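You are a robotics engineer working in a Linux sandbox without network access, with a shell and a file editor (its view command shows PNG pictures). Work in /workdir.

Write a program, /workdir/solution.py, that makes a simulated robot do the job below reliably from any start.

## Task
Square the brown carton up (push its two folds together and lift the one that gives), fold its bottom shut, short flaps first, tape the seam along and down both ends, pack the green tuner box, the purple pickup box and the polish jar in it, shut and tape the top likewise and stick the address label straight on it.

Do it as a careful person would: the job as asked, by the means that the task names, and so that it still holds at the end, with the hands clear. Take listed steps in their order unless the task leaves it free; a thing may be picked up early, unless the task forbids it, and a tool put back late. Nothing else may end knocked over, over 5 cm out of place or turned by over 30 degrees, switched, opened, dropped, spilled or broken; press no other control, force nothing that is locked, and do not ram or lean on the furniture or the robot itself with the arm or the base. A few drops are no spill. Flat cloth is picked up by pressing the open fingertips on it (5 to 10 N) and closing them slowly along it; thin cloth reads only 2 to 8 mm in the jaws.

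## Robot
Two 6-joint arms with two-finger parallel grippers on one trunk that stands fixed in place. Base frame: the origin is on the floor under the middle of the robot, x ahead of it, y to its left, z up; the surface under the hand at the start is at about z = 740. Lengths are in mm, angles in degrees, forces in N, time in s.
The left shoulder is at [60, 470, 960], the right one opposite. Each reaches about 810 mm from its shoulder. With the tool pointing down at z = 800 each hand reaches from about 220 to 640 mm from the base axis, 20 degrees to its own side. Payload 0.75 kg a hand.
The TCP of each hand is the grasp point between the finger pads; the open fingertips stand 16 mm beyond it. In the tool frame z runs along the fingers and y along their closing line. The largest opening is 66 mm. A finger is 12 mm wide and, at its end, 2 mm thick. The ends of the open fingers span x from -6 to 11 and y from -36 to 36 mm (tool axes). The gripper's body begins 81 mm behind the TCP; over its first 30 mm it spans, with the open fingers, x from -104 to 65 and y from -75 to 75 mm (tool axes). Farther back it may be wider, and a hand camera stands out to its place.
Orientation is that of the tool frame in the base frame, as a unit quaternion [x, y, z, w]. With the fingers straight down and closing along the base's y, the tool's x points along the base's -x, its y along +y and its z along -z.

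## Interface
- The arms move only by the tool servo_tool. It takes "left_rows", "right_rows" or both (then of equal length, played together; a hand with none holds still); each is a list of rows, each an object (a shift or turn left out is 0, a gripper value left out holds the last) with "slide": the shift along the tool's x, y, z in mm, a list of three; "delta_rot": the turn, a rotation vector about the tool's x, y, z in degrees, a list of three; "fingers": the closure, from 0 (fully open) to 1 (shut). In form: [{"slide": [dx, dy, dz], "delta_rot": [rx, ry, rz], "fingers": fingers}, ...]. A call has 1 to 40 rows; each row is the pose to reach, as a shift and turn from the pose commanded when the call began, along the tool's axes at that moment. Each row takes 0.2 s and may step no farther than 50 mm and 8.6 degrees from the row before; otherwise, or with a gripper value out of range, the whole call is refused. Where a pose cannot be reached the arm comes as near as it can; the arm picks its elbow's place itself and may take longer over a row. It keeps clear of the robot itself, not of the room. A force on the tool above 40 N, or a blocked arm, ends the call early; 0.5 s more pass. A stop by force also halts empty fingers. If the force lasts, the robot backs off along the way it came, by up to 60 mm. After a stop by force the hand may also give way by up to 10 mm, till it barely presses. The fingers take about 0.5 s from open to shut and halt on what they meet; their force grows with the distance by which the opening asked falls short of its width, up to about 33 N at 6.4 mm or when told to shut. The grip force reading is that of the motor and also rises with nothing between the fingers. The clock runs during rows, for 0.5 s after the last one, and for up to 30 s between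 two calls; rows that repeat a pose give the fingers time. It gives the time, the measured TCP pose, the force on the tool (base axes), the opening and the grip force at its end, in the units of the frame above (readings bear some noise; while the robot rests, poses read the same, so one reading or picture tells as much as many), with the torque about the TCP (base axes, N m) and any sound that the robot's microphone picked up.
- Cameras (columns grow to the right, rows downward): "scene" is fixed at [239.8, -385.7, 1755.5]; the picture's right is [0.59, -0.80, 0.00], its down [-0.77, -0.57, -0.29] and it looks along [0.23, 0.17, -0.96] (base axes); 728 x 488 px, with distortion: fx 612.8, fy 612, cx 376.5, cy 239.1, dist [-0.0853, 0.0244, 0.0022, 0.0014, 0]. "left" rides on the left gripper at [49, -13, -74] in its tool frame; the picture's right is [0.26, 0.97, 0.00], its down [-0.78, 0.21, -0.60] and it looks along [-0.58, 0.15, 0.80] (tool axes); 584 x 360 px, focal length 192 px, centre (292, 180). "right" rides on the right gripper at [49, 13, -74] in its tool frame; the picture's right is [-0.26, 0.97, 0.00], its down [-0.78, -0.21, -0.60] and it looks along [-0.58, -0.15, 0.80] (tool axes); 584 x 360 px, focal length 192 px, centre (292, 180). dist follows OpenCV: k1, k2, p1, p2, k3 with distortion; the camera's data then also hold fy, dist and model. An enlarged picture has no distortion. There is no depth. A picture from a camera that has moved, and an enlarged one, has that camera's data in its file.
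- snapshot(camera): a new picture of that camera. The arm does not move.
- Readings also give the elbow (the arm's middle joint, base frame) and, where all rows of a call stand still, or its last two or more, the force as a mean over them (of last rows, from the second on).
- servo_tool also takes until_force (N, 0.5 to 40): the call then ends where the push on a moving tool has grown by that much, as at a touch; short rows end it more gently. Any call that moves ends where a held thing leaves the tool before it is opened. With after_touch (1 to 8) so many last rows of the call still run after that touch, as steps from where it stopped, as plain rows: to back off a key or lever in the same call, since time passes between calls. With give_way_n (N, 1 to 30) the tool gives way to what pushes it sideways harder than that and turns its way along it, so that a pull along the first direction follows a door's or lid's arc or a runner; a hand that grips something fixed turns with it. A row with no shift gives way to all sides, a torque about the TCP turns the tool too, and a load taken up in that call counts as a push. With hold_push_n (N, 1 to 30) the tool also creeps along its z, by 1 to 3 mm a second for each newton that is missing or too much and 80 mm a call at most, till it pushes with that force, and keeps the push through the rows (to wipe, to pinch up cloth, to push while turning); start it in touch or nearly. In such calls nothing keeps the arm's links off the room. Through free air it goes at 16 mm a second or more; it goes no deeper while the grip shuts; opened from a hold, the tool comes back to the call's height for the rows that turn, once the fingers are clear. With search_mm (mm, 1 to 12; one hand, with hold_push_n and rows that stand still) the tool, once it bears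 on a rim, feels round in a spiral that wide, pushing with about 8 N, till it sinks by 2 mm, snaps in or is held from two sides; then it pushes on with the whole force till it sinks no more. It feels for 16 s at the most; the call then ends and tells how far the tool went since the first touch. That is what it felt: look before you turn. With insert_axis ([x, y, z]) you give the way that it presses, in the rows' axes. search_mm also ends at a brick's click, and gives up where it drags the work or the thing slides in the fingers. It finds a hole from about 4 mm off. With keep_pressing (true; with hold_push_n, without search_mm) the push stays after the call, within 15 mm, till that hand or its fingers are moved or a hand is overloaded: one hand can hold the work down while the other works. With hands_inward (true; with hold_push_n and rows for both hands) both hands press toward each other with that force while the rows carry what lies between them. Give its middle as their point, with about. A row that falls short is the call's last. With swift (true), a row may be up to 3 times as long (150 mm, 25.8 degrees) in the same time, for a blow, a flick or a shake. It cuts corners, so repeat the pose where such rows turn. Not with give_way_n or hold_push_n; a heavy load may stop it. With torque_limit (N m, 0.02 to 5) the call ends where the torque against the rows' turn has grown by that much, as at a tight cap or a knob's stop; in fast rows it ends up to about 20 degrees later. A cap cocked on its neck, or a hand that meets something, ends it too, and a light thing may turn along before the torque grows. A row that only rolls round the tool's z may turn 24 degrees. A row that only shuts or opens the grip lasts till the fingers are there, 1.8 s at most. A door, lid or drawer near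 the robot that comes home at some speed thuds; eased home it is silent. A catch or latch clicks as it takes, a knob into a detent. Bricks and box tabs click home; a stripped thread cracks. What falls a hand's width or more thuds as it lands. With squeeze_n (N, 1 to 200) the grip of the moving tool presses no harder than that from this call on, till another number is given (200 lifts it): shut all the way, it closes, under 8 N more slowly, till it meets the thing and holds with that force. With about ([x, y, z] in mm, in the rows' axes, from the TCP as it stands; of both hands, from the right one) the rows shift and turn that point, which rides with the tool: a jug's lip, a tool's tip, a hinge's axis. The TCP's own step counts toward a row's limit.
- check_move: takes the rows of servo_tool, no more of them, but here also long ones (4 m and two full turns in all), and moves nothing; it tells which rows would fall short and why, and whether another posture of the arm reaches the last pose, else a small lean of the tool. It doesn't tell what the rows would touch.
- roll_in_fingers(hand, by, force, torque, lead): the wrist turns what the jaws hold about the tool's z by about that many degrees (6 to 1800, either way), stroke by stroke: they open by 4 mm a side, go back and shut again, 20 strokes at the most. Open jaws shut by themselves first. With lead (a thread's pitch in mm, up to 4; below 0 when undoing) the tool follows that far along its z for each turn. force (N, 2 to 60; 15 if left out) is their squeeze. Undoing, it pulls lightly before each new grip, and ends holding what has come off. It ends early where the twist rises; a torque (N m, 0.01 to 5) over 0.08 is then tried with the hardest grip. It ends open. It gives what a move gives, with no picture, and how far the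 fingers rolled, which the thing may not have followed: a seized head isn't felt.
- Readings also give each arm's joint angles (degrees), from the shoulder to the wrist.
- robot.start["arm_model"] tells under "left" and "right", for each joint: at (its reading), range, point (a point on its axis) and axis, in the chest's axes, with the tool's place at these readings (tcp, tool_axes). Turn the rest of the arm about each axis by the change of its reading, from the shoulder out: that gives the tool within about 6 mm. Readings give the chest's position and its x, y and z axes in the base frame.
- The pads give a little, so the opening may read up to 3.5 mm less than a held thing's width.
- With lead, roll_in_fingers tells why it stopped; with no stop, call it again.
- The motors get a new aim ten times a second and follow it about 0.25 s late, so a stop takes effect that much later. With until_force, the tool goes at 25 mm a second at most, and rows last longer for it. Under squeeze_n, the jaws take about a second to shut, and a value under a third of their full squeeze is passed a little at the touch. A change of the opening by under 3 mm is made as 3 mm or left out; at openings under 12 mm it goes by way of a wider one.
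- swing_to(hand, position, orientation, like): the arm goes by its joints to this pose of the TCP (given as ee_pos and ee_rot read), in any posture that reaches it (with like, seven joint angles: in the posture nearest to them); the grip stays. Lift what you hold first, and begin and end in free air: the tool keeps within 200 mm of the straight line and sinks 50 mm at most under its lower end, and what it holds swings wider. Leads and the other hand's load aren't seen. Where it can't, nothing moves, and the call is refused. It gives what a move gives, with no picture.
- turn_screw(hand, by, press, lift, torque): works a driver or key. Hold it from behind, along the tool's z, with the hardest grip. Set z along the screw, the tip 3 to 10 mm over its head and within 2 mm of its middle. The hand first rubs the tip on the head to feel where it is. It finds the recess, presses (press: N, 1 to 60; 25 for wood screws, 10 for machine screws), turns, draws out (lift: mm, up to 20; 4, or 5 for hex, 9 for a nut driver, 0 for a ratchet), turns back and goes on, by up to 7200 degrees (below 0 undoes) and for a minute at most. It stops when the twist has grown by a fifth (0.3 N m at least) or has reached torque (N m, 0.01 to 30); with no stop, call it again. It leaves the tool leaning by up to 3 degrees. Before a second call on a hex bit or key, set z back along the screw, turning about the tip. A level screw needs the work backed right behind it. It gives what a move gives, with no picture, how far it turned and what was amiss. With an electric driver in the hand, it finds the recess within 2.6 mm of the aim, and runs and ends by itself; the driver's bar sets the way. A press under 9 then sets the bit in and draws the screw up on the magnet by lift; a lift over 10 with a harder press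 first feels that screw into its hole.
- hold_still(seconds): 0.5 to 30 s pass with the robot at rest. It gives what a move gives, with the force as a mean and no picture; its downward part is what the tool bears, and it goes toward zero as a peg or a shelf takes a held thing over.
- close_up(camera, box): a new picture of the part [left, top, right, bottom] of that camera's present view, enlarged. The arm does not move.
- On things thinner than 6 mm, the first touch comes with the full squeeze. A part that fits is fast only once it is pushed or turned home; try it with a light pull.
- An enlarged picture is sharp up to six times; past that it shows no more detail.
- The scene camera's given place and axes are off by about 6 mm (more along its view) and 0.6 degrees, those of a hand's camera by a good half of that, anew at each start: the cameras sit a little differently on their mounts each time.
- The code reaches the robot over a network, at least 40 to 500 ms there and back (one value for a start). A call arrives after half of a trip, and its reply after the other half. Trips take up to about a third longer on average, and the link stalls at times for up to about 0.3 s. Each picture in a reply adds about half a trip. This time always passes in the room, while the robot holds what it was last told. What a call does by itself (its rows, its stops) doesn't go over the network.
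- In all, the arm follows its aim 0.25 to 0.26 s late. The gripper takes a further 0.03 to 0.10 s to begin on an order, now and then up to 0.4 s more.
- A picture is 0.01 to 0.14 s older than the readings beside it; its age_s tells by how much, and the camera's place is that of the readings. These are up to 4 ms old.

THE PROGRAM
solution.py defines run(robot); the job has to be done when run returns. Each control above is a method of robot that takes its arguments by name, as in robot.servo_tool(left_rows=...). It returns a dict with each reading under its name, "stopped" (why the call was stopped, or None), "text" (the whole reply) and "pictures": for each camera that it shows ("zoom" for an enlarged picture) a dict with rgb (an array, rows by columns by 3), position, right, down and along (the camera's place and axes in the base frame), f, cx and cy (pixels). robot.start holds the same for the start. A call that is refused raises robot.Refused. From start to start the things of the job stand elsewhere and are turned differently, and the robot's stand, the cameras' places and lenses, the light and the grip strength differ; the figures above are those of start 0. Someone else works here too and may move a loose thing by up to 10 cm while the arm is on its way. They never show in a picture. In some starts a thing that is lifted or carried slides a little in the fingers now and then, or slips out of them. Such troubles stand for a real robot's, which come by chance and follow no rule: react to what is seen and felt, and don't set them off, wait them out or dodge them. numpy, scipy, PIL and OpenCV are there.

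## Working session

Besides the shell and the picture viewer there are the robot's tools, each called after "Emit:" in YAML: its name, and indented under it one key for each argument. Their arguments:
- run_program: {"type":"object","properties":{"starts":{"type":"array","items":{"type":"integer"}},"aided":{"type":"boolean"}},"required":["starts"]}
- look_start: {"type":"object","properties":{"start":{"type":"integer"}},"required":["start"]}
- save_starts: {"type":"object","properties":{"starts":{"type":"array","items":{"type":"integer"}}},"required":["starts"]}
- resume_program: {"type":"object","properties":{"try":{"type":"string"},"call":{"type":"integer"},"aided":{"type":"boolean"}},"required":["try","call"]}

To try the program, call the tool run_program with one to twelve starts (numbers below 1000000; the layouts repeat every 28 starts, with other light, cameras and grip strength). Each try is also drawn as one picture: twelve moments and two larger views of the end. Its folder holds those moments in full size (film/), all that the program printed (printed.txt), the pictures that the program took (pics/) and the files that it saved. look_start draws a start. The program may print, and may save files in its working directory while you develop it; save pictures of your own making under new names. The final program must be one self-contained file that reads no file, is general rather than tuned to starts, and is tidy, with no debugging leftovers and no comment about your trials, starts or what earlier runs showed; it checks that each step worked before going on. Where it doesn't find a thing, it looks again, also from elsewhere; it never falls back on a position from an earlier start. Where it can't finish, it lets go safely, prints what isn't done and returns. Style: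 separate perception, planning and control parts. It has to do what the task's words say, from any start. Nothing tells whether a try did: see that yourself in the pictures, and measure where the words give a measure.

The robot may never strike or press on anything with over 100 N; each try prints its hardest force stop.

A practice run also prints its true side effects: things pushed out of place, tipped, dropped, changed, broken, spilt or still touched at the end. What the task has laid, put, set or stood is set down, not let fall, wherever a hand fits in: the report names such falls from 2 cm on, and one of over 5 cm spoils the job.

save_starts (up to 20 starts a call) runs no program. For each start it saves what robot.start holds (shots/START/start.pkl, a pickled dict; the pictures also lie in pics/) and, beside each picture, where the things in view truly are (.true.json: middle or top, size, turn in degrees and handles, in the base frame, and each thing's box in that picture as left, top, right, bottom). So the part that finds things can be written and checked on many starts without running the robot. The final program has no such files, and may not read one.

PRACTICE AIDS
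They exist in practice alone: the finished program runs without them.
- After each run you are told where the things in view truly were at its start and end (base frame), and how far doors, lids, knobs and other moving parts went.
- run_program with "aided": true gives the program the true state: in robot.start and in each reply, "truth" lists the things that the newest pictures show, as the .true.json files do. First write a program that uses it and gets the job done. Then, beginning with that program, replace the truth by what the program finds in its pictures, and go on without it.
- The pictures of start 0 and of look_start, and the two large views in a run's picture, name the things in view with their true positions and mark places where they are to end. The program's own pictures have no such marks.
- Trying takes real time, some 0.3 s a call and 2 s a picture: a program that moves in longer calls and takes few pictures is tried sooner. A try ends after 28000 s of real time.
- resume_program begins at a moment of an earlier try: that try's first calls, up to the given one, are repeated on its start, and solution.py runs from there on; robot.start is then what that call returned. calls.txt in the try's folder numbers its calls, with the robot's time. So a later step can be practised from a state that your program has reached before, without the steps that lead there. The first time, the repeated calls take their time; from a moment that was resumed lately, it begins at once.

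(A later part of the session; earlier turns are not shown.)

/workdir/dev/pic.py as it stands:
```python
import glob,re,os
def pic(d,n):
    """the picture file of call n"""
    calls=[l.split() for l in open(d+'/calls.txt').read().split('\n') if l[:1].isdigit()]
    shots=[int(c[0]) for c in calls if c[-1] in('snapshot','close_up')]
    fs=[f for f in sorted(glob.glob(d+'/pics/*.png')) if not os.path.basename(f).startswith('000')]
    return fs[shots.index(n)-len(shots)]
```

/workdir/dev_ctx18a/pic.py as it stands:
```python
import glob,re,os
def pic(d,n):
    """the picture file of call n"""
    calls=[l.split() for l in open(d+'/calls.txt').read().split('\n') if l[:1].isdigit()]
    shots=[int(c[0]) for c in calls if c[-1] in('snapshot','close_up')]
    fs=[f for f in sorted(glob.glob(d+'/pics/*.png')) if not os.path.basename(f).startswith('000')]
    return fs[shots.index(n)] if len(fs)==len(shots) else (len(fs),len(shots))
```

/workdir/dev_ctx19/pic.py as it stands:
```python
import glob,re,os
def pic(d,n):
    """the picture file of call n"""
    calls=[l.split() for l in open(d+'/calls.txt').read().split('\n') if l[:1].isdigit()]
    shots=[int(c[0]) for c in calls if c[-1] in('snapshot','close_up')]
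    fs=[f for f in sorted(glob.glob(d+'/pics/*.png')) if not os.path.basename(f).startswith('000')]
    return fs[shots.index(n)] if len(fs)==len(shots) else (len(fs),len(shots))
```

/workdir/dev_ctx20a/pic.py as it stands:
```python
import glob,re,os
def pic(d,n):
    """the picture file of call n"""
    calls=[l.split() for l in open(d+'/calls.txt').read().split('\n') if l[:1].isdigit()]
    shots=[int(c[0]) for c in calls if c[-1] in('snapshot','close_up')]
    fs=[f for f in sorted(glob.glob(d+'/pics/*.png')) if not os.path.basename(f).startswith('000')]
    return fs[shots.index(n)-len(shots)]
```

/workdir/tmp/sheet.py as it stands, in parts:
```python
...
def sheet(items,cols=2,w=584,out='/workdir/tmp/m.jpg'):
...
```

```bash
cd /workdir; cat dev/plan.py
```

```text
def grasps_of(name):
    """Tool poses on a thing that is to be packed, in its frame, each with what speaks against it."""
    jar = name == 'polish jar'
    return [(pose((along, 0, 26 + 0.3 * abs(lean)), rz(turn) @ ry(tilt) @ rot(X, lean) @ aim(-Z, Y)), abs(tilt) / 200 + abs(lean) / 40 + abs(along) / 150)
            for turn in range(0, 360, 20 if jar else 180) for tilt in (-30, -15, 0, 15, 30)
            for lean in ((-12, 0, 12) if jar else (-10, -5, 0, 5, 10)) for along in ((0,) if jar else (-28, 0, 28))]


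def item_points(name):
    length, width, height = ITEMS[name]
    return lattice(np.linspace(-length / 2, length / 2, 5), (-width / 2, width / 2), (0, height))


def way_up(hand, T, held, blocks):
    """Poses that lift a thing, first out from under whatever stands too near."""
    ways = [[shifted(T, (*side, z)) for z in (12, 85)] for side in [(0, 0)] + [25 * direction(a)[:2] for a in range(0, 360, 45)]]
    return max(ways, key=lambda way: min(min(b.distance(apply(way[0], held)).min() for b in blocks), 12) + min(ease(hand, way), 10))


def above(T, height=105.0):
    """The pose from which a hand comes down to a grasp."""
    return shifted(T, height * unit(Z - T[:3, 2]))


def pick_cost(hand, T, blocks):
    return strain(hand, [above(T), T]) + shortfall(clearance(line(above(T), T), blocks), 14, 3)


def jaws_level(R):
    """The nearest tool axes in which the jaws close on the level."""
    y = unit(R[:, 1] * (1, 1, 0))
    return aim(R[:, 2] - y * (y @ R[:, 2]), y)


def stop_pose(F, azimuth, flip):
    """The left hand's shut fingers on the table, as a stop for the flat carton's left fold."""
    way = direction(azimuth)
    return F @ pose((-30, 131, 1), aim(leaning(way, 42), -way) @ rz(flip)) @ pose((-5, 0, -16))


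def notch_pose(F, corner, preload=0.0, rise=0.0):
    """The right hand, open, with its lower fingertip in the lying carton's right fold."""
    R = aim(leaning(Y, 25), Y)
    tip = vec(-25, preload - LENGTH / 2, 2 + rise) + WIDTH * (rot(X, -corner) @ -Y)
    return F @ pose(tip - R @ vec(0, -33, 16), R)


def lying(F, corner):
    return Carton((*F[:2, 3], heading(F[:, 0]), corner, 0, 0, 0, 0))


def edge_points(solids):
    return np.vstack([np.linspace(s[i], s[j], 9) for s in solids for i, j in ((0, 3), (0, 4), (0, 2), (0, 1), (7, 6), (7, 5), (7, 3))])


def room_for(carton, blocks):
    points = edge_points(carton.solids)
    return min(b.distance(points).min() for b in blocks)


OVERBENT = 134.0


STOPS = [(azimuth, flip) for azimuth in (-105, -90, -75, -60) for flip in (180, 0)]


def stop_cost(F, way, blocks):
    T = stop_pose(F, *way)
    wall = Block(F @ pose((0, 100, 100)), (274, 42, 160))
    return pick_cost('left', T, blocks) + shortfall(wall.distance(apply(T, BODY)).min(), 10, 2) + abs(way[0] + 90) / 100


def overbend_cost(F, slide, blocks):
    moved = F @ pose((0, 11 - slide, 0))
    return (shortfall(room_for(lying(moved, OVERBENT + 3), blocks), 20, 6) + 0.3 * (slide > 0) + slide / 300
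            + strain('right', [notch_pose(moved, a) for a in (90, 115, OVERBENT)]))


def squarings(F, blocks):
    """Ways to square the carton, with their costs: how the left hand stands, and how far both hands then slide it to the right."""
    stops = {way: stop_cost(F, way, blocks) for way in STOPS}
    slides = {slide: overbend_cost(F, slide, blocks) for slide in (0, 25, 50, 75, 100)}
    return {(way, slide): a + b + strain('left', [stop_pose(F @ pose((0, -slide - 8, 0)), *way)])
            for way, a in stops.items() for slide, b in slides.items() if a + b < 20}


def plan_flat(here, blocks, bother):
    """The place to which the flat carton is best slid, so that the hands have room to square it; bother is the cost of sliding."""
    room = min(room_for(lying(here, 2), blocks), 20)

    def cost(F):
        on_the_way = min(room_for(lying(blend(here, F, t), 2), blocks) for t in (0.33, 0.67))
        total = (shortfall(on_the_way, room, room - 10) + shortfall(room_for(lying(F, 2), blocks), 30, 10)
                 + pick_cost('right', notch_pose(F, 2, -25), blocks) + shortfall(F[0, 3], 470, 400) + abs(heading(F[:, 0])) / 60)
        return total + (F is not here) * (bother + gap(here, F)[1] / 40) + (min(squarings(F, blocks).values(), default=20) if total < 8 else 20)

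    return best([here] + [place(x, y, turn) for x in range(335, 480, 20) for y in range(-280, -30, 20) for turn in (-10, 0, 10, 20)],
                cost, 'find room for the carton', 12)


def tipped(F, W, angle):
    """The frame in the middle of the carton, turned as the lying one's base, while it is tipped up from F and taken to W."""
    share = min(1.0, angle / 60)
    share *= share * (3 - 2 * share)
    a, late = np.radians(angle), np.radians(max(angle, 60))
    ahead = share * (88.5 * np.sin(late) - 136.5 * np.cos(late) - 88.5)
    height = 136.5 * np.sin(a) + 88.5 * np.cos(a) + 2 * np.sin(2 * a) + min(2, angle / 3)
    return blend(F, W, share) @ pose((ahead, 0, height), ry(angle))


def tipping_pose(F, W, angle, grasp, back=0.0, turn=0.0):
    """A hand on a short bottom flap; grasp gives its side, the offset along it, the fingers' slope and their roll."""
    side, offset, slope, roll = grasp
    return tipped(F, W, angle) @ pose((-108 - back, side * (LENGTH + CARD) / 2, offset), level(0, slope + turn, roll))


def tipping_path(F, W, grasp):
    return ([tipping_pose(F, W, 0, grasp, 60)] + [tipping_pose(F, W, a, grasp) for a in range(0, 91, 10)]
            + [tipping_pose(F, W, 90, grasp, 25, -10), tipping_pose(F, W, 90, grasp, 52, -20)])


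def standing(spot, z=Carton.BOTTOM_UP):
    return Carton((*spot, 90, 0, 0, 0, 0), z)


def plan_tipping(F, blocks):
    """Where the right hand stands the carton up, and by which grasp."""
    def cost(option):
        spot, grasp = option
        path = tipping_path(F, place(*spot), grasp)
        return (shortfall(max(ease('right', path, 0), ease('right', path, 1)), 20, 3) + shortfall(clearance(path, blocks + [TOP], 46), 20, 5)
                + shortfall(room[spot], 40, 20) + abs(spot[1] + 150) / 500 + abs(spot[2] - 45) / 200)

    room = {spot: room_for(standing(spot), blocks) for spot in ((390, -170, 40), (390, -230, 40), (390, -230, 20), (360, -230, 40), (350, -230, 20))}
    grasps = [(side, offset, slope, 0) for side in (1, -1) for offset in (-20, 15, 50) for slope in (5, 12, 20, 28)]
    return best([(spot, grasp) for spot in room for grasp in grasps], cost, 'stand the carton up', 8)


def fingertip_pose(P, R, toward):
    """The tool pose that has at P that edge of the fingertips which meets first when they move in a direction."""
    return pose(np.asarray(P, float) - R @ vec(5 + 6 * np.clip(4 * R[:, 0] @ toward, -1, 1), 0, 16), R)


def reaching(U, point, way, toward=-Z):
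    """A hand with its fingertips at a point of the frame U; way gives the fingers' azimuth, their slope and their roll."""
    return U @ fingertip_pose(point, level(*way), toward)


def on_flap(H, angle, height, along=0.0):
    """A point on the outside of a flap that is folded in by this angle."""
    return apply(H @ pose(R=rot(X, -angle)), (along, -CARD / 2, height))


def flap_pose(H, grasp, angle, turn, opening=CARD, height=62.0):
    """A hand astride a flap, the outer fingertip on it; grasp gives the place along the hinge, the lean along it and the roll."""
    along, lean, roll = grasp
    turned = H[:3, :3] @ rot(X, -turn)
    return fingertip_pose(on_flap(H, angle, height, along) + opening / 2 * turned[:, 1],
                          turned @ rot(Y, lean) @ aim(-Z, Y) @ rz(roll), -turned[:, 2])


def fold_stages(pinched, end):
    """Rows of flap angle, hand's turn, opening and height that go on from a pinch: the jaws open, and one finger pushes."""
    first = [(pinched + 2, pinched, 0, 62), (pinched + 4, pinched - 2, 15, 61), (pinched + 6, pinched - 5, 25, 60)]
    return first + [(a, np.interp(a, (pinched + 9, 88), (pinched - 9, 0)), np.interp(a - pinched, (9, 22), (35, 56)), 58)
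                    for a in np.linspace(pinched + 9, end, 10)]


def flap_block(carton, side, angle=0.0, depth=80.0):
    """A long flap, with the room on its outer side to this depth."""
    return Block(carton.hinge(side) @ pose(R=rot(X, -angle)) @ pose((0, (CARD - depth) / 2, FLAP / 2)), (LENGTH - 3, depth, FLAP))


def short_fold_cost(carton, grasp, blocks):
    H = carton.hinge('right')
    path = [flap_pose(H, grasp, 0, 0, height=107)] + [flap_pose(H, grasp, a, a) for a in (0, 16, 32, 48)]
    path += [flap_pose(H, grasp, *row) for row in fold_stages(48, SHORT_FOLD)[3::2]]
    return (strain('right', path) + shortfall(clearance(path[3:], [flap_block(carton, s) for s in ('front', 'back')], 56), 10, 3)
            + shortfall(clearance(path, blocks, 30), 30, 10) + abs(grasp[1]) / 60)


SHORT_FOLD = 104.0
SHORT_GRASPS = [(along, lean, roll) for along in (-20, -10, 0, 10, 20) for lean in (-15, 0, 15) for roll in (0, 180)]
BACK_GRASPS = [(90, lean, 180) for lean in (42, 45, 48)]
FRONT_GRASPS = [(-x, -lean, 0, 0) for x, lean in ((99, 34), (97, 38), (95, 42))]
FROM_ABOVE, FROM_NEAR, FROM_THE_END = vec(0, 0, 73), vec(0, 0, 56), vec(-50, 0, 12)
LEVERED, PINCH_FOLD = 24.0, 55.0

# A long flap that leans in by a degree or two bars the short ones.
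SPREADING = [(a, a, CARD, 62) for a in (0, -6, -12, -12, -6, -1)]

# From a pinch to pressing a long flap flat, in rows of the flap's angle, the hand's turn and the opening.
FLATTENING = [(56, 56, CARD), (61, 60, CARD), (62, 56, 8), (63, 49, 13), (64, 42, 18), (66, 34, 24), (68, 26, 30), (71, 18, 37),
              (75, 10, 43), (79, 3, 46)]
TILTING = [(83, -3, 48), (87, -9, 48), (91, -14, 48)]
SHUTTING = [(91, -14, 39), (91, -14, 30), (91, -13, 21), (91, -9, 12), (91, -4, 5), (91, 0, 0)]
STRADDLING = [(83, 0, 48), (87, 0, 48), (91, 0, 48)]
SURFACE = 5.75


def body_block(carton):
    return Block(carton.seam @ pose((0, 0, SURFACE - 54)), (247, 177, 108))


def crease_torque(angle, length):
    """About what it takes, in N mm, to hold a flap of this length at an angle."""
    return (0.44 * np.maximum(angle, 0) + 5.6 * np.clip(angle / 10, 0, 1)) * length / 20


def lever_pose(H, grasp, turn, opening=22.0):
    """A hand astride the foot of the back flap, its inner fingertip on the left short flap."""
    return flap_pose(H @ pose((0, 20, -9)), grasp, 0, turn, -opening, 0)


def left_push(H, grasp, angle, radius=39.0, opening=40.0):
    """The inner fingertip on the outside of the left short flap, while the outer one passes outside the back flap."""
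    return shifted(lever_pose(H, grasp, 0, opening), H[:3, :3] @ (ry(-angle) @ vec(6, 0.75 * opening - 24.25, radius) - ry(-100) @ vec(6, 0, 39)))


def low_pinch(H, grasp, angle, opening=CARD, back=0.0):
    """The left hand on the foot of the back flap; or with its outer finger lifted off that, and drawn back."""
    T = flap_pose(H, grasp, angle, angle, height=4) @ pose((0, 0, -back))
    return shifted(T, ((CARD - opening) / 3 + min(back / 3, 8)) * H[:3, :3] @ rot(X, -angle) @ Y)


def back_flap_path(carton, grasp):
    """The outline of the left hand's way as it folds the left flap and the back flap."""
    H = carton.hinge('back')
    return ([flap_pose(H, grasp, 0, 0)] + [left_push(H, grasp, a, 62, 66) for a in (-20, 65)] + [left_push(H, grasp, a) for a in (15, 100)]
            + [low_pinch(H, grasp, *row) for row in ((LEVERED,), (PINCH_FOLD,), (PINCH_FOLD, 26, 60))])


def back_flap_cost(carton, grasp, blocks):
    path = back_flap_path(carton, grasp)
    body = np.vstack([apply(T, BODY) for T in path])
    return (strain('left', path[:1] + route(path[0], path[1:], 80, 16)) + shortfall(clearance(path, blocks + [TOP], 30), 25, 6) + (grasp[1] - 42) / 10
            + shortfall(min(b.distance(body).min() for b in (body_block(carton), flap_block(carton, 'front'))), 6, 0))


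def high_pinch(H, grasp, angle, turn, opening=CARD):
    """A hand astride a long flap; the last of the grasp's values tells how far it swivels as it turns back."""
    P = pose(on_flap(H, angle, 60, grasp[0]))
    return P @ pose(R=rz(grasp[3] * np.clip(1 - turn / 50, 0, 1))) @ inv(P) @ flap_pose(H, grasp[:3], angle, turn, opening, 60)


def front_flap_path(carton, grasp):
    """The outline of the left hand's way as it folds the front flap; it ends with a fingertip on either side of the seam."""
    return [high_pinch(carton.hinge('front'), grasp, *row) for row in [(a, a) for a in range(0, 60, 12)] + FLATTENING[1::2] + STRADDLING[-1:]]


def front_flap_cost(carton, grasp, blocks):
    path = front_flap_path(carton, grasp)
    return (strain('left', [shifted(path[0], carton.hinge('front')[:3, :3] @ FROM_THE_END)] + path)
            + shortfall(clearance(path, blocks + [TOP], 48), 25, 6) - grasp[1] / 100)


def plan_front_pinch(carton, blocks):
    """The right hand's grasp on the upright front flap."""
    H = carton.hinge('front')

    def cost(grasp):
        path = [flap_pose(H, grasp, 0, 0, height=135)] + [flap_pose(H, grasp, *row) for row in SPREADING[::2]]
        return strain('right', path) + shortfall(clearance(path, blocks, 46), 40, 10) + abs(grasp[0]) / 300 + abs(grasp[1]) / 100

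    return best([(along, lean, roll) for along in (0, 30, 55) for lean in (0, 15, 30) for roll in (0, 180)], cost, 'take the front flap', 12)


BACK_HOLDS = [(-105, 30, 180), (-105, 15, 180), (-80, 15, 180), (-30, -30, 180), (-30, -45, 180)]


def holding_cost(carton, grasp, blocks):
    """The right hand holds the carton by its back flap, in line with the push on the left one."""
    path = [flap_pose(carton.hinge('back'), grasp, 0, 0, height=height) for height in (120, 62)]
    return strain('right', path) + shortfall(clearance(path, blocks, 46), 40, 10)


def pin_path(carton, pin):
    """The right hand's shut fingers push the right short flap down."""
    return [reaching(carton.seam, (*pin[:2], z), pin[2:]) for z in (110, 40, -5)]


def plan_pin(carton, blocks):
    flaps = [flap_block(carton, 'front')] + [flap_block(carton, 'back', a) for a in (0, 45, 90)]

    def cost(pin):
        path = pin_path(carton, pin)
        return (strain('right', path) + shortfall(clearance(line(path[0], path[2], 25), flaps, 0), 16, 3)
                + shortfall(clearance(path, blocks + [TOP], 0), 30, 10) + (-83 - pin[0]) / 40 + abs(pin[3] - 45) / 50)

    return best([(x, y, azimuth, down, roll) for x in (-83, -90) for y in (30, 40) for azimuth in (-20, -10, 0, 10)
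                 for down in (30, 36, 42) for roll in (0, 180)], cost, 'hold the short flap down', 8)


def plan_high_pinch(carton, pin, blocks):
    H, front = carton.hinge('back'), [flap_block(carton, 'front', a, CARD) for a in (0, 30, 60, 80)]

    def cost(grasp):
        path = [high_pinch(H, grasp, 50, 50) @ pose((0, 0, -55))] + [high_pinch(H, grasp, *row) for row in FLATTENING[1::3] + TILTING[::2] + SHUTTING[2::3]]
        return (strain('right', line(pin_path(carton, pin)[0], path[0], 80, 20) + path) + shortfall(clearance(path, blocks + [TOP], 48), 30, 10)
                + shortfall(min(b.distance(apply(T, BODY)).min() for T in path for b in (body_block(carton), front[0])), 16, 4)
                + shortfall(clearance(path[-1:], front, 0), 14, 4) - grasp[0] / 100)

    return best([(x, lean, pin[-1], swivel) for x in (-88, -97) for lean in (-45, -52, -60, -68) for swivel in (-25, -18, -10)],
                cost, 'press the back flap down', 8)


GUN_WIDTH = 22.0
GUN_GRASP = pose((-80, -22.5, -3), ry(-38) @ np.diag([1.0, -1, -1]))

# The roller's way by the seam, in rows of x, z, the handle's lean, and the push along x and z.
GUN_SHOWN = [(-185, -20, -30), (-195, 20, -12), (-175, 30, -40)]
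TAPE_START = [(-165, -46, -43, 0, 0), (-150, -46, -43, 0, 0)]
TAPE_UP = [(-135.5, -46, -43, 7, 0), (-135.5, -22, -43, 8, 2), (-135.5, 2, -42, 8, 3)]
TAPE_AGAIN = [(-148, 2, -43, 0, 0), (-148, -46, -43, 0, 0)]
TAPE_OVER = [(-134, 14, -38, 6, 4), (-129, 24, -30, 5, 4), (-118, 22, -22, 5, 1), (-110, 17, -16, 5, -4), (-98, 15, -12, 4, -8)]
TAPE_MIDDLE = [(-40, 17, -12, 3, -10), (20, 17, -12, 3, -10), (19, 17, -12, 0, -10)]
TAPE_ALONG = [(45, 17, -4, 3, -10), (75, 16, 18, 3, -10), (100, 14, 42, 2, -9), (112, 13, 50, 1, -9)]
TAPE_DOWN = [(139.5, -7, 57, 0, -2), (135.5, -13, 60, -8, -3), (135.5, -30, 60, -8, -3), (135.5, -46, 56, -8, -3)]
TAPE_CUT = [(136, -47, 44, -5, -3), (138, -52, 37, -4, -3), (138, -60, 37, -4, -3), (138, -67, 37, -4, -3), (139, -74, 39, -4, -3)]
TAPE_OFF = [(168, -15, 40), (168, 30, 40), (145, 75, 40)]


def plan_gun(F, grasp):
    """The hand's pose on the lying gun, swivelled a little where the wrist needs that."""
    T = F @ pose(29 * Z) @ grasp
    options = {turn: pose(T[:3, 3], rz(turn) @ T[:3, :3]) for turn in (0, -5, 5, -10, 10, -14, 14)}

    def cost(turn):
        T = options[turn]
        return strain('right', line(shifted(T, 120 * Z), T, 10)) + (turn / 16) ** 2

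    return options[best(options, cost, 'reach the tape gun', 12)]


def gun_pose(U, x, z, lean, grasp=GUN_GRASP):
    """The tool pose that has the gun's roller at a point by the seam, its handle leaning toward the left end."""
    down = -(ry(lean) @ Z)
    R = np.column_stack([down, np.cross(Y, down), Y])
    return U @ pose(vec(x, 0, z) - R @ ROLLER, R) @ grasp


def gun_path(U, rows, grasp=GUN_GRASP):
    return [gun_pose(U, *row[:3], grasp) for row in rows]


def bent_strain(path):
    """Where the right hand bears a weight or has to press, its elbow has to stay well bent."""
    path = path[:1] + route(path[0], path[1:], 60, 15)
    margin_left = ease('right', path)
    if margin_left <= 0:
        return 99.0
    return shortfall(margin_left, 20, 3) + shortfall(follow('right', path, postures('right', path[0])[0])[:, 2].min(), 62, 45)


def tape_cost(carton):
    return bent_strain(gun_path(carton.seam, TAPE_START[:1] + TAPE_OVER[1::2] + TAPE_MIDDLE[1:2] + TAPE_ALONG + TAPE_DOWN[::2] + TAPE_CUT[-1:]))


def pressing_cost(carton):
    return bent_strain([high_pinch(carton.hinge('back'), (-97, -52, 180, -25), *row) for row in FLATTENING[::3] + TILTING[::2] + SHUTTING[-1:]])


def plan_steadying(carton, blocks):
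    """Where the left hand presses on the back flap while the gun goes by."""
    path = gun_path(carton.seam, TAPE_MIDDLE[-1:] + TAPE_ALONG + TAPE_DOWN[::2] + TAPE_CUT[-1:])
    path = route(path[0], path[1:], 20, 10)
    gun = [Block(T @ inv(GUN_GRASP) @ pose(middle), size) for T in path for size, middle in (((108, 108, 58), (0, 0, 0)), ((70, 60, 58), (85, -46, 0)))]

    def cost(option):
        T = reaching(carton.seam, (option[0], -68, SURFACE), option[1:])
        return (strain('left', [shifted(T, 40 * Z), T]) + shortfall(clearance([T], gun, 0), 20, 8) + shortfall(clearance([T], blocks, 0), 25, 8)
                + option[0] / 200 + (50 - option[2]) / 80)

    x, *way = best([(x, azimuth, down, roll) for x in (30, 55, 80) for azimuth in (130, 140, 150) for down in (30, 40, 50) for roll in (0,)],
                   cost, 'steady the carton')
    return (x, -68, SURFACE), way


def plan_work(z, blocks, near):
    """The place where both hands can fold and tape the standing carton."""
    def cost(spot):
        carton = standing(spot, z)
        total = shortfall(room_for(carton, blocks), 40, 12) + shortfall(spot[0], 410, 380) + np.hypot(*np.subtract(spot[:2], near)) / 600
        for part in (lambda: min(back_flap_cost(carton, grasp, blocks) for grasp in BACK_GRASPS), lambda: pressing_cost(carton), lambda: tape_cost(carton),
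                     lambda: min(front_flap_cost(carton, grasp, blocks) for grasp in FRONT_GRASPS),
                     lambda: min(holding_cost(carton, grasp, blocks) for grasp in BACK_HOLDS)):
            total += part() if total < 8 else 4
        return total

    spot = best([(x, y, turn) for x in (380, 400, 420, 440) for y in range(-220, -90, 20) for turn in (30, 37, 44, 51, 58)], cost, 'find room to work', 12)
    return spot


BALANCE = pose((0, 0, 24))


def carrying(M, hand, slope, roll):
    """A hand's open fingertips on an end wall; M is the carton's balance point, with z toward its open top."""
    inward = -SIDE[hand] * X
    R = level(heading(inward), slope, roll)
    edge = 6 * np.clip(4 * R[:, 0] @ inward, -1, 1) * level(heading(inward), 0, roll)[:, 0]
    return M @ fingertip_pose(edge - 123.5 * inward, R, inward)


def turning_over(start, middle, end, sense):
    """The carton's balance point as it is slid, lifted, rolled over and lowered, with the hands' shares of their first and last slope.

    Sloping fingertips hardly grip, so they are level whenever the carton is high.
    """
    turned = middle @ pose(R=rot(X, 180))
    under = shifted(turned, (start[2, 3] - turned[2, 3]) * Z)
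    rows = [(blend(start, under, t), 0.7 * t - 1, 0) for t in np.linspace(0, 1, 21)]
    rows += [(blend(under, turned, t), 0.3 * t - 0.3, 0) for t in np.linspace(0, 1, 9)[1:]]
    rows += [(middle @ pose(R=rot(X, sense * a)), 0, 0) for a in np.linspace(180, 0, 33)[1:]]
    return rows + [(blend(middle, shifted(end, 30 * Z), t), 0, t) for t in np.linspace(0, 1, 13)[1:]] + [(end, 0, 1)]


def carrying_path(rows, hand, first, last, roll):
    """The pose that a hand comes from, its poses on the carton, and the pose that it leaves to."""
    path = [carrying(M, hand, a * first + b * last, roll) for M, a, b in rows]
    ends = [shifted(path[i], 45 * Z + 20 * SIDE[hand] * rows[i][0][:3, 0]) for i in (0, -1)]
    return ends[:1] + path + ends[1:]


def plan_turning(carton, blocks):
    """The carton's way as it is turned over, and each hand's first slope, last slope and roll."""
    start = carton.frame @ pose(R=rot(X, 180)) @ BALANCE
    outline = apply(inv(BALANCE), edge_points(carton_solids(pose(), 90, [0] * 4, [90] * 4)))
    body = Block(inv(BALANCE) @ pose((0, 0, 41.5)), (247, 177, 190))

    def hand_cost(rows, hand, grasp):
        path = carrying_path(rows, hand, *grasp)
        own = min(body.distance(apply(inv(rows[i][0]) @ path[k], BODY)).min() for i, k in ((0, 1), (-1, -2)))
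        return (shortfall(max(ease(hand, path, flip) for flip in (0, 1)), 20, 3) + shortfall(own, 20, 8)
                + shortfall(clearance(path, blocks + [TOP]), 25, 8) + grasp[0] / 200 + grasp[1] / 30)

    def plan(spot, sense):
        rows = turning_over(start, place(*spot[:2], spot[2] + 90, 948), standing(spot, Carton.TOP_UP).frame @ BALANCE, sense)
        total, grasps = shortfall(min(b.distance(apply(M, outline)).min() for b in blocks for M, _, _ in rows[8::4]), 25, 8), {}
        for hand in HANDS if total < 8 else ():
            offered = sorted([(a, b, roll) for a in (10, 30, 50) for b in (12, 20) for roll in (0, 180)],
                             key=lambda g: hand_cost(rows[::8] + rows[-1:], hand, g))
            cost, grasps[hand] = min((hand_cost(rows, hand, g), g) for g in offered[:3])
            total += cost
        return total, spot, rows, grasps

    return best([plan(spot, sense) for spot in TURNING_SPOTS for sense in (1, -1)], lambda p: p[0], 'turn the carton over', 12)[1:]


TURNING_SPOTS = [(430, -200, 12), (430, -140, 12), (390, -200, 12), (390, -140, 12), (390, -250, 12), (360, -220, 12)]
FLOOR = TABLE + 8.3
PACKING = {'polish jar': (-58, 0), 'green tuner box': (48, 0), 'purple pickup box': (48, ITEMS['green tuner box'][2])}


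def wall_blocks(carton):
    """The open carton's walls, with their flaps upright, and the room outside them."""
    return [Block(carton.frame @ F @ pose((0, (CARD - 150) / 2, FLAP / 2)), (length + 300, 150, WALL + FLAP + 2)) for F, length in wall_frames(90)]


def packed_frame(carton, name, turn):
    x, height = PACKING[name]
    return place(*apply(carton.frame, (x, 0, 0))[:2], heading(carton.frame[:, 0]) + turn, FLOOR + height)


def packing_path(T):
    return [shifted(T, z * Z) for z in (225 - (T[2, 3] - FLOOR - 26), 110, 75, 40, 0)]


def packing_cost(hand, T, blocks):
    path = packing_path(T)
    return strain(hand, path) + shortfall(clearance(path[1:], blocks), 10, 2)


def packings(hand, carton, name, blocks):
    """The grasps by which a thing can be set in the carton: each with its cost and the thing's turn there."""
    out, known = [], {}
    for grasp, cost in grasps_of(name):
        if abs(grasp[2, 1]) < 0.01:
            turns = [t - heading(grasp[:3, 1]) for t in (90, 270)]
            poses = [packed_frame(carton, name, t) @ grasp for t in turns]
            for T in poses:
                key = tuple(T.round(2).ravel() + 0.0)
                known[key] = known[key] if key in known else packing_cost(hand, T, blocks)
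            out.append(min(((grasp, cost + known[tuple(T.round(2).ravel() + 0.0)], t) for T, t in zip(poses, turns)), key=lambda o: o[1]))
    return [option for option in out if option[1] < 6]


ON_FEEDER = pose((-60, 0, FEEDER[2]))


def label_pose(F, pinch, slope, back=0.0, up=0.0):
    """The left hand's fingertips, one above the other, on a label; pinch gives their place along its edge, their azimuth and roll."""
    along, azimuth, roll = pinch
    return F @ fingertip_pose(vec(-14, along, up) - back * direction(azimuth), level(azimuth, slope, roll), Z)


def peeling_path(F, pinch, slope):
    return [label_pose(F, pinch, slope, *step) for step in ((40, 70), (35, 6), (0, 0), (4, 10), (14, 26), (35, 70))]


def laying_path(F, pinch, slope):
    """The label's far edge touches down first; then the fingertips come down round it, and slide out."""
    far = ((cuboid(LABEL) - (-14, pinch[0], 0)) @ direction(pinch[1])).max()
    drop, short = far * np.sin(np.radians(slope)), far * (1 - np.cos(np.radians(slope)))
    return [label_pose(F, pinch, slope, *step)
            for step in ((0, 90), (-short, drop + 12), (-short, drop), (-short / 4, drop / 2), (0, 4), (30, 9), (45, 60))]


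def label_place(carton, shift):
    return carton.seam @ pose((shift, -42, SURFACE), rz(180))


def plan_label(feeder, carton, blocks):
    """The pinch on the label, the hand's slope at the feeder and at the carton, and the label's shift from the carton's middle."""
    body = body_block(carton)

    def taking(pinch, slope):
        path = peeling_path(feeder.frame @ ON_FEEDER, pinch, slope)
        return strain('left', path) + slope / 60 + shortfall(clearance(path, blocks + [body, TOP], 30), 14, 4), slope

    def laying(pinch, slope, shift):
        path = laying_path(label_place(carton, shift), pinch, slope)
        return (strain('left', path) + shortfall(clearance(path, blocks + feeder.blocks, 0), 14, 4) + slope / 60 + shift / 60
                + shortfall(body.distance(apply(path[4], BODY)).min(), 8, 2)), slope, shift

    def plan(pinch):
        take = min(taking(pinch, slope) for slope in (12, 18, 26, 34))
        lay = min(laying(pinch, slope, shift) for slope in LAYING_SLOPES for shift in (0, 14))
        return take[0] + lay[0] + abs(pinch[1]) / 80, pinch, take[1], *lay[1:]

    pinches = [(along, azimuth, roll) for along, azimuth in PINCHES for roll in (90, -90)]
    return best([plan(pinch) for pinch in pinches], lambda p: p[0], 'take the label', 12)[1:]


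LAYING_SLOPES = (18, 26, 34, 44)
PINCHES = ((0, 20), (0, 0), (0, -20), (10, -35), (20, -50), (20, -65))


def plan_dabbing(F, laid):
    """How the right hand stands to press the label on, clear of the left one."""
    left = arm_blocks('left', postures('left', laid)[0])[2:4]

    def cost(way):
        path = [reaching(F, (12, 0, z), way) for z in (110, 0)]
        return strain('right', path) + shortfall(clearance(path, left), 25, 8) + (70 - way[1]) / 50

    return best([(180, down, roll) for down in (45, 55, 65) for roll in (0, 180)], cost, 'press the label on', 12)
```

```bash
cd /workdir; cat dev/shape.py; cat dev/find.py
```

```text
def lattice(xs, ys, zs):
    return np.array(np.meshgrid(xs, ys, zs), float).reshape(3, -1).T


def cuboid(size, middle=(0, 0, 0)):
    return lattice(*[(-s / 2, s / 2) for s in size]) + middle


def cylinder(radius, low, high, n=20):
    a = np.linspace(0, 2 * np.pi, n, endpoint=False)
    return np.array([(radius * np.cos(t), radius * np.sin(t), z) for t in a for z in (low, high)])


def place(x, y, yaw, z=TABLE):
    return pose((x, y, z), rz(yaw))


def heading(v):
    return np.degrees(np.arctan2(v[1], v[0]))


def wrapped(angle, period=360.0):
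    return (angle + period / 2) % period - period / 2


LENGTH, WIDTH, WALL, FLAP, CARD = 240.0, 170.0, 101.0, 85.5, 3.5
SIDES = ('left', 'front', 'right', 'back')


def wall_frames(corner):
    """Frames in the middle of the carton's walls (x along the wall, y inward, z toward the upper flaps) and their lengths.

    The carton's own frame has x along the seam toward the left and y toward the front wall; corner is 90 when it is square.
    """
    c, s = WIDTH / 2 * np.cos(np.radians(corner)), WIDTH / 2 * np.sin(np.radians(corner))
    ends = np.array([(LENGTH / 2 - c, -s, 0), (LENGTH / 2 + c, s, 0), (c - LENGTH / 2, s, 0), (-LENGTH / 2 - c, -s, 0)])
    return [(pose((a + b) / 2, rz(heading(b - a))) @ pose((0, -CARD / 2, 0)), length)
            for a, b, length in zip(ends, np.roll(ends, -1, axis=0), (WIDTH, LENGTH) * 2)]


def hinge_height(length):
    return 51.0 if length == LENGTH else 47.0


def carton_solids(K, corner, upper, lower):
    """The twelve panels of the carton; upper and lower give the angles by which its flaps are folded in."""
    out = []
    for (F, length), up, down in zip(wall_frames(corner), upper, lower):
        h = hinge_height(length)
        out.append(apply(K @ F, cuboid((length, CARD, 2 * h))))
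        for k, angle in ((1, up), (-1, down)):
            c, s = np.cos(np.radians(angle)), np.sin(np.radians(angle))
            panel = cuboid((length - 3, CARD, FLAP), (0, 0, FLAP / 2)) @ np.array([[1, 0, 0], [0, c, -s], [0, s, c]])
            out.append(apply(K @ F, (panel + (0, 0, h)) * (1, 1, k)))
    return out


def lying_frame(x, y, yaw, corner):
    """The carton's frame when its front wall lies at this place on the table, the bottom flaps toward the robot."""
    c, s = WIDTH / 2 * np.cos(np.radians(corner)), WIDTH / 2 * np.sin(np.radians(corner))
    return place(x, y, yaw) @ pose((0, -c, CARD + s), np.column_stack([Y, -Z, -X]))


class Carton:
    """The carton: values are x, y, its turn, its corner's angle and the angles of the upper flaps; z tells how it stands."""

    name = 'carton'
    LYING, BOTTOM_UP, TOP_UP = TABLE, TABLE + 136.5, TABLE + 53.5

    def __init__(self, values=None, z=TABLE):
        self.values, self.z = None if values is None else np.array(values, float), z

    @property
    def base(self):
        return place(*self.values[:3])

    @property
    def frame(self):
        x, y, yaw, corner = self.values[:4]
        return lying_frame(x, y, yaw, corner) if self.z == self.LYING else place(x, y, yaw + 90, self.z)

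    @property
    def seam(self):
        """The frame in the middle of the upper opening, at the height of the short flaps' hinges."""
        return self.frame @ pose((0, 0, hinge_height(WIDTH)))

    def hinge(self, side):
        """The frame on an upper flap's hinge: x along it, y inward, z up."""
        F, length = wall_frames(self.values[3])[SIDES.index(side)]
        return self.frame @ F @ pose((0, 0, hinge_height(length)))

    @property
    def solids(self):
        return carton_solids(self.frame, self.values[3], self.values[4:], [90.0 * (self.z == self.TOP_UP)] * 4)

    def parts(self, values):
        return {'brown': Carton(values, self.z).solids}

    @property
    def blocks(self):
        P = apply(inv(self.base), np.vstack(self.solids))
        return [Block(self.base @ pose((P.min(0) + P.max(0)) / 2), np.ptp(P, axis=0))]


ITEMS = {'green tuner box': (115.0, 50.0, 34.0), 'purple pickup box': (90.0, 52.0, 38.0), 'polish jar': (52.0, 52.0, 42.0)}
FEEDER, LABEL = (120.0, 118.0, 75.0), (46.0, 76.0, 0.4)
EASEL = pose(R=ry(30))
HANDLE = cuboid((129, 18, 29), (-125, -24, 0))
ROLL = cylinder(52.5, -23, 25, 24) + (0, 1.5, 0)
ROLLER = vec(105.0, -63.5, 0)
ON_ROLLER = cylinder(12, -23, 25, 12) + ROLLER
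STRIP = np.array([(x, y, z) for x, y in ((47, 23), (46, 22), (95, -70), (94, -71)) for z in (-23, 25)], float)
GUN = np.vstack([cylinder(54, -29, 29, 8), lattice((94, 118), (-74, -38), (-29, 29)), lattice((-193, -130), (-33, -11), (-18, 18))])


def item_solids(name, T):
    size = ITEMS[name]
    return [apply(T, cylinder(size[0] / 2, 0, size[2]) if name == 'polish jar' else cuboid(size, (0, 0, size[2] / 2)))]


def finger_points(opening, side):
    return np.vstack([lattice((-3 - 0.25 * d, 11 + 0.24 * d), [side * (opening / 2 + w) for w in (0, 2 + 0.36 * d)], (16 - d,))
                      for d in (0, 20, 42, 65)])


BODY = np.vstack([lattice((-25, 25), (-75, -38, 0, 38, 75), (-72, -97)),
                  lattice((-104, -65), (-22, 22), (-81, -108, -135)),
                  lattice((45, 66), (-22, 22), (-66, -86)),
                  lattice((-32, 32), (-28, 28), (-120, -160, -200, -225))])
FOREARM = lattice((-30, 30), (-30, 30), (0, 75, 150, 225, 290))


def hand_points(opening=66.0):
    """Points on the outside of a hand, in the tool frame."""
    return np.vstack([finger_points(opening, -1), finger_points(opening, 1), BODY])


class Block:
    """An obstacle: a box given by the pose of its middle and its size."""

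    def __init__(self, T, size):
        self.T, self.half = T, np.asarray(size, float) / 2

    def distance(self, points):
        d = np.abs((points - self.T[:3, 3]) @ self.T[:3, :3]) - self.half
        return np.linalg.norm(np.maximum(d, 0), axis=-1) + np.minimum(d.max(axis=-1), 0)

    @property
    def corners(self):
        return apply(self.T, cuboid(2 * self.half))


def standing_block(T, size):
    return Block(T @ pose((0, 0, size[2] / 2)), size)


SHELF = 833.0
PLATFORM = Block(pose((-120, 0, SHELF - 200)), (600, 1180, 400))
POST = Block(pose((-250, 0, 1200)), (240, 240, 800))
TOP = Block(pose((600, 0, TABLE - 100)), (900, 2400, 200))


def column(hand):
    return Block(pose((60, 470 * SIDE[hand], 900)), (150, 150, 180))


def arm_blocks(hand, q):
    upper, fore, _, tool = links(hand, q)
    return [Block(upper @ pose((15, 0, 150)), (110, 80, 380)), Block(fore @ pose((0, 0, 150)), (70, 75, 340)),
            Block(tool @ pose((-19, 0, -105)), (172, 50, 75)), Block(tool @ pose((0, 0, -85)), (52, 152, 30)),
            Block(tool @ pose((0, 0, -28)), (44, 100, 88)), Block(tool @ pose((0, 0, -165)), (66, 60, 130))]


def direction(azimuth, down=0.0):
    return rz(azimuth) @ ry(down) @ X


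def level(azimuth, down, roll=0.0):
    """Tool axes with the fingers pointing this way and the jaws level, the camera under them; then rolled."""
    return aim(direction(azimuth, down), direction(azimuth + 90)) @ rz(roll)


def leaning(way, angle):
    """The direction that leans from straight down toward a level direction by this angle."""
    return -Z * np.cos(np.radians(angle)) + unit(way) * np.sin(np.radians(angle))
def fingertip_parts(_):
    """The ends of the open fingers, in the tool frame."""
    return {'dark': [np.vstack([lattice((-1 - 0.16 * d, 10.4 + 0.223 * d), [k * (33 + w) for w in (0, 0.6 + 0.38 * d)], (15.1 - d,))
                                for d in (0, 36)]) for k in (-1, 1)]}


class Thing:
    """A thing on a level surface: its solids by colour, patches that give it away from above, and how it may be turned.

    A patch is (colour, height, size, middle); values are x, y and the turn of the thing's frame.
    """

    def __init__(self, name, solids, patches, turns, boxes):
        self.name, self.solids, self.patches, self.turns, self.boxes = name, solids, patches, turns, boxes
        self.values, self.z = None, TABLE

    @property
    def frame(self):
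        return place(*self.values, self.z)

    @property
    def blocks(self):
        return [standing_block(self.frame @ foot, size) for size, foot in self.boxes]

    def parts(self, values):
        return {colour: [apply(place(*values, self.z), s) for s in solids] for colour, solids in self.solids.items()}


def packed_thing(name):
    size = ITEMS[name]
    return Thing(name, {name: item_solids(name, pose())}, [(name, size[2] / 2, np.add(size[:2], 6), (0, 0))],
                 (0,) if name == 'polish jar' else range(0, 180, 10), [(size, pose())])


def things_of_the_job():
    flat = carton_solids(lying_frame(0, 0, 0, 2.0), 2.0, (0,) * 4, (0,) * 4)
    things = [Thing('flat carton', {'brown': [s - TABLE * Z for s in flat]}, [('brown', 8, (274, 412), (0, -85))],
                    range(-40, 41, 5), [((274, 414, 14), pose(-85 * Y))]),
              Thing('tape gun', {'red': [HANDLE + 29 * Z], 'brown': [ROLL + 29 * Z]},
                    [('red', 35, (129, 26), (-125, -24)), ('brown', 35, (96, 96), (0, 0))], range(-70, 71, 7),
                    [((108, 108, 58), pose()), ((140, 26, 48), pose((-124, -23, 0))), ((70, 60, 58), pose((85, -46, 0)))]),
              Thing('label feeder', {'white': [cuboid(LABEL, (-60, 0, FEEDER[2]))]},
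                    [('white', FEEDER[2], LABEL[:2], (-60, 0)), ('dark', 50, (110, 120), (10, 0))], range(-60, 61, 8),
                    [(FEEDER, pose()), ((46, 76, 77), pose(-60 * X))]),
              Thing('leaflet', {'white': [apply(EASEL, cuboid((1, 420, 297), (0, 0, 148)))]}, [('white', 0, (30, 400), (15, 0))], range(-21, 22, 3),
                    [((160, 430, 305), EASEL @ pose(75 * X))])]
    return {t.name: t for t in things + [packed_thing(name) for name in ITEMS]}


def search(views, thing, middle, reach, cell=4.0):
    """Where, within reach of the middle, the views best show the thing's patches; and how well, up to 1."""
    half = int(np.ceil(max(np.hypot(*(np.abs(m) + np.divide(s, 2))) for _, _, s, m in thing.patches) / cell)) + 5
    xs, ys = (c + cell * np.arange(-half - int(r / cell), half + int(r / cell) + 1) for c, r in zip(middle, np.broadcast_to(reach, 2)))
    grid = np.dstack(np.meshgrid(xs, ys, indexing='ij'))
    maps = []
    for colour, height, _, _ in thing.patches:
        points = np.dstack([grid, np.full(grid.shape[:2], thing.z + height)])
        total, weight = np.zeros((2, *grid.shape[:2]), np.float32)
        for view in views:
            px = view.project(points)
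            seen = sample(view.hidden, px, 1) == 0
            total += seen * (2 * sample(view.score(colour), px) - 1)
            weight += seen
        maps.append(total / (weight + 0.05))
    local, found = cell * np.dstack(np.meshgrid(*[np.arange(-half, half + 1)] * 2, indexing='ij')), []
    for turn in thing.turns:
        match = 0
        for evidence, (_, _, size, centre) in zip(maps, thing.patches):
            out = (np.abs(local @ rz(turn)[:2, :2] - centre) - np.divide(size, 2)).max(2)
            inside, ring = out < 0, (out > 2) & (out < 18)
            match = match + cv2.matchTemplate(evidence, (inside / inside.sum() - ring / ring.sum()).astype(np.float32), cv2.TM_CCORR)
        i, j = np.unravel_index(np.argmax(match), match.shape)
        found.append((float(match[i, j]) / 2 / len(maps), xs[i + half], ys[j + half], turn))
    quality, *values = max(found)
    return np.array(values, float), quality


def locate(views, thing, middle, reach):
    """Finds a thing near the middle and notes its place; tells whether it did."""
    values, quality = search(views, thing, middle, reach)
    if quality < 0.22:
        return False
    model = Model(thing.parts, values, (20, 20, 20 if len(thing.turns) > 1 else 0.01), views)
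    fit([model], (12, 8, 5, 4, 3, 3))
    if model.agreement < 0.4 or model.seen < 15:
        return False
    thing.values = model.values
    return True


def locate_leaflet(views, leaflet, middle, reach):
    """The leaflet's foot shows its distance and its turn; where it stands along that line is told by its outline."""
    foot, _ = search(views, leaflet, middle, reach)
    models = [Model(leaflet.parts, foot + along * direction(foot[2] + 90), (30, 40, 10), views) for along in (-160, -80, 0, 80, 160)]
    for model in models:
        fit([model], (20, 14, 9, 6, 4, 3))
    model = max(models, key=lambda m: m.seen)
    leaflet.values = model.values if model.seen > 40 else None


def brown_area(views, carton):
    """How much of a carton's outline, in mm², the views show to be brown, less what they show not to be."""
    total = 0.0
    for view in views:
        scale = np.linalg.norm(view.pose()[:3, 3] - carton.frame[:3, 3]) / view.f[0]
        total += scale ** 2 * (2 * view.score('brown') - 1)[(view.cover(carton.solids) > 0) & (view.hidden == 0)].sum()
    return total


def search_carton(views, guess, reach, turn):
    """The guess, shifted and turned so that it lies on brown in all the views."""
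    shifts = lattice(*[np.arange(-reach, reach + 1, 12.0)] * 2, (0,))
    found = []
    for angle in np.arange(-turn, turn + 1, 7.0):
        carton = Carton(guess.values + np.eye(8)[2] * angle, guess.z)
        points = np.vstack([[0.8 * p + 0.2 * s.mean(0) for p in s[[0, 3, 5, 6]]] for s in carton.solids])
        match = 0
        for view in views:
            px = view.project(points + shifts[:, None])
            match = match + np.where(sample(view.hidden, px, 1) > 0, 0.7, sample(view.score('brown'), px)).mean(1)
        for i in np.argsort(-match)[:3]:
            found.append(Carton(carton.values + np.append(shifts[i], np.zeros(5)), guess.z))
    return max(found, key=lambda c: brown_area(views, c))


def fit_carton(views, guess, flaps=3.0):
    """The carton that best matches the views, near a guess whose flaps' angles are known that well; and how well it does."""
    lying = guess.z == Carton.LYING
    model = Model(guess.parts, guess.values, [25, 25, 10, 15 if lying else 4 if guess.z == Carton.BOTTOM_UP else 1, *np.broadcast_to(flaps, 4)], views)
    fit([model], (20, 14, 9, 6, 4, 3, 3))
    return Carton(model.values, guess.z), model.agreement if model.seen > 40 else 0.0


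def fit_gun(views, hand, grasp):
    """How the hand, at this pose, holds the tape gun; and how well the views agree with that."""
    def gun_frame(v):
        return hand @ pose(v[:3], from_rotvec(v[3:])) @ inv(grasp)

    def parts(v):
        return {'red': [apply(gun_frame(v), HANDLE)], 'brown': [apply(gun_frame(v), s) for s in (ROLL, STRIP, ON_ROLLER)]}

    models = [Model(parts, (0, 0, 0, 0, swing, 0), (6, 4, 6, 2, 8, 2), views) for swing in (0, -7, 7)]
    for model in models:
        fit([model], (9, 6, 4, 3, 3))
    model = max(models, key=lambda m: m.seen)
    return inv(gun_frame(model.values)) @ hand, model.agreement if model.seen > 15 else 0.0


def fit_label(views, F):
    """The label's shift and turn from a frame, and how well the views agree with that."""
    model = Model(lambda v: {'white': [apply(F @ pose(v[:3], from_rotvec(v[3:])), cuboid(LABEL))]}, np.zeros(6), (10, 10, 3, 3, 3, 10), views)
    fit([model], (20, 14, 9, 6, 4, 3))
    return model.values, model.agreement if model.seen > 15 else 0.0


def tape_shown(views, points, across, normal):
    """For some points on a face of the carton: how much warmer in colour than the card beside them they look at best; nan if unseen."""
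    shown = np.full(len(points), np.nan)
    for view in views:
        px = view.project(points[:, None] + np.outer((-8, -3, 3, 8, -58, -48, 48, 58), across))
        warmth = sample(view.tones, px) @ (1, -1, 0)
        more = np.minimum(warmth[:, :2].mean(1), warmth[:, 2:4].mean(1)) - np.median(warmth[:, 4:], axis=1)
        facing = unit(view.pose()[:3, 3] - points.mean(0)) @ normal > 0.3
        shown = np.fmax(shown, np.where(facing & ~sample(view.hidden, px, 1).any(1), more, np.nan))
    return shown


def tape_is_whole(views, carton):
    """Whether the views show no bare card on the seam, nor below its ends."""
    U, end = carton.seam, LENGTH / 2 + CARD
    faces = [(lattice(np.linspace(-110, 110, 12), (0,), (SURFACE,)), Z)] + [(lattice((k * end,), (0,), (-10, -18, -26, -34)), k * X) for k in (1, -1)]
    return not any((tape_shown(views, apply(U, points), U[:3, 1], U[:3, :3] @ normal) < 0.1).any() for points, normal in faces)


class Sight:
    """Takes pictures, and learns from the first ones how far the cameras and the joints' readings are off."""

    def __init__(self, rig):
        self.rig, self.optics = rig, Optics()

    def view(self, camera):
        rig, solids = self.rig, []
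        picture = rig.robot.snapshot(camera=camera)['pictures'][camera]
        view = View(camera, picture, rig.arm[camera].read if camera in HANDS else None, self.optics)
        for hand, arm in rig.arm.items():
            solids += [column(hand).corners]
            if hand == camera:
                solids += [apply(arm.at, np.vstack([finger_points(arm.width, k), lattice((-26, 28), [k * (arm.width / 2 + w) for w in (0, 40)], (-36, -64))]))
                           for k in (-1, 1)]
            else:
                solids += [b.corners for b in arm_blocks(hand, arm.q)]
        view.hide_robot(solids)
        if camera in HANDS:
            view.hidden[300:] = 1
        return view

    def calibrate(self, things, views, open_views, reaches):
        """Fits the things' places, the cameras' errors and the joints' offsets together."""
        fingers = Model(fingertip_parts, (), (), [v.from_tool() for v in open_views])
        fit([fingers], (12, 12, 8, 8, 6, 4), self.optics)
        models = [Model(t.parts, t.values, (200, 200, 40), views) for t in things]
        fit([fingers] + models, reaches, self.optics)
        for thing, model in zip(things, models):
            thing.values = model.values
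        for hand, arm in self.rig.arm.items():
            arm.want = arm.want - arm.offset + self.optics.error[hand][:6]
            arm.offset = self.optics.error[hand][:6].copy()
        return models[0].agreement
```

```bash
cd /workdir; cat tmp/sheet.py; python3 -c "
exec(open('/workdir/tmp/sheet.py').read())
sheet([('099_start50',62),('099_start50',74),('099_start50',76),('099_start50',80),('099_start50',100),('099_start50',120)],3,584)"
```

```text
import sys
exec(open('/workdir/dev/pic.py').read())
from PIL import Image, ImageDraw
def sheet(items,cols=2,w=584,out='/workdir/tmp/m.jpg'):
    ims=[]
    for it in items:
        d,n=it[:2]; f=pic('/workdir/runs/'+d,n); im=Image.open(f).convert('RGB')
        if len(it)>2: im=im.crop(it[2])
        im=im.resize((w,int(im.height*w/im.width)),Image.LANCZOS); ImageDraw.Draw(im).text((4,4),'%s #%d'%(d,n),fill=(255,255,0)); ims.append(im)
    h=max(i.height for i in ims); rows=(len(ims)+cols-1)//cols
    S=Image.new('RGB',(cols*w,rows*h))
    for i,im in enumerate(ims): S.paste(im,((i%cols)*w,(i//cols)*h))
    S.save(out,quality=88)
```

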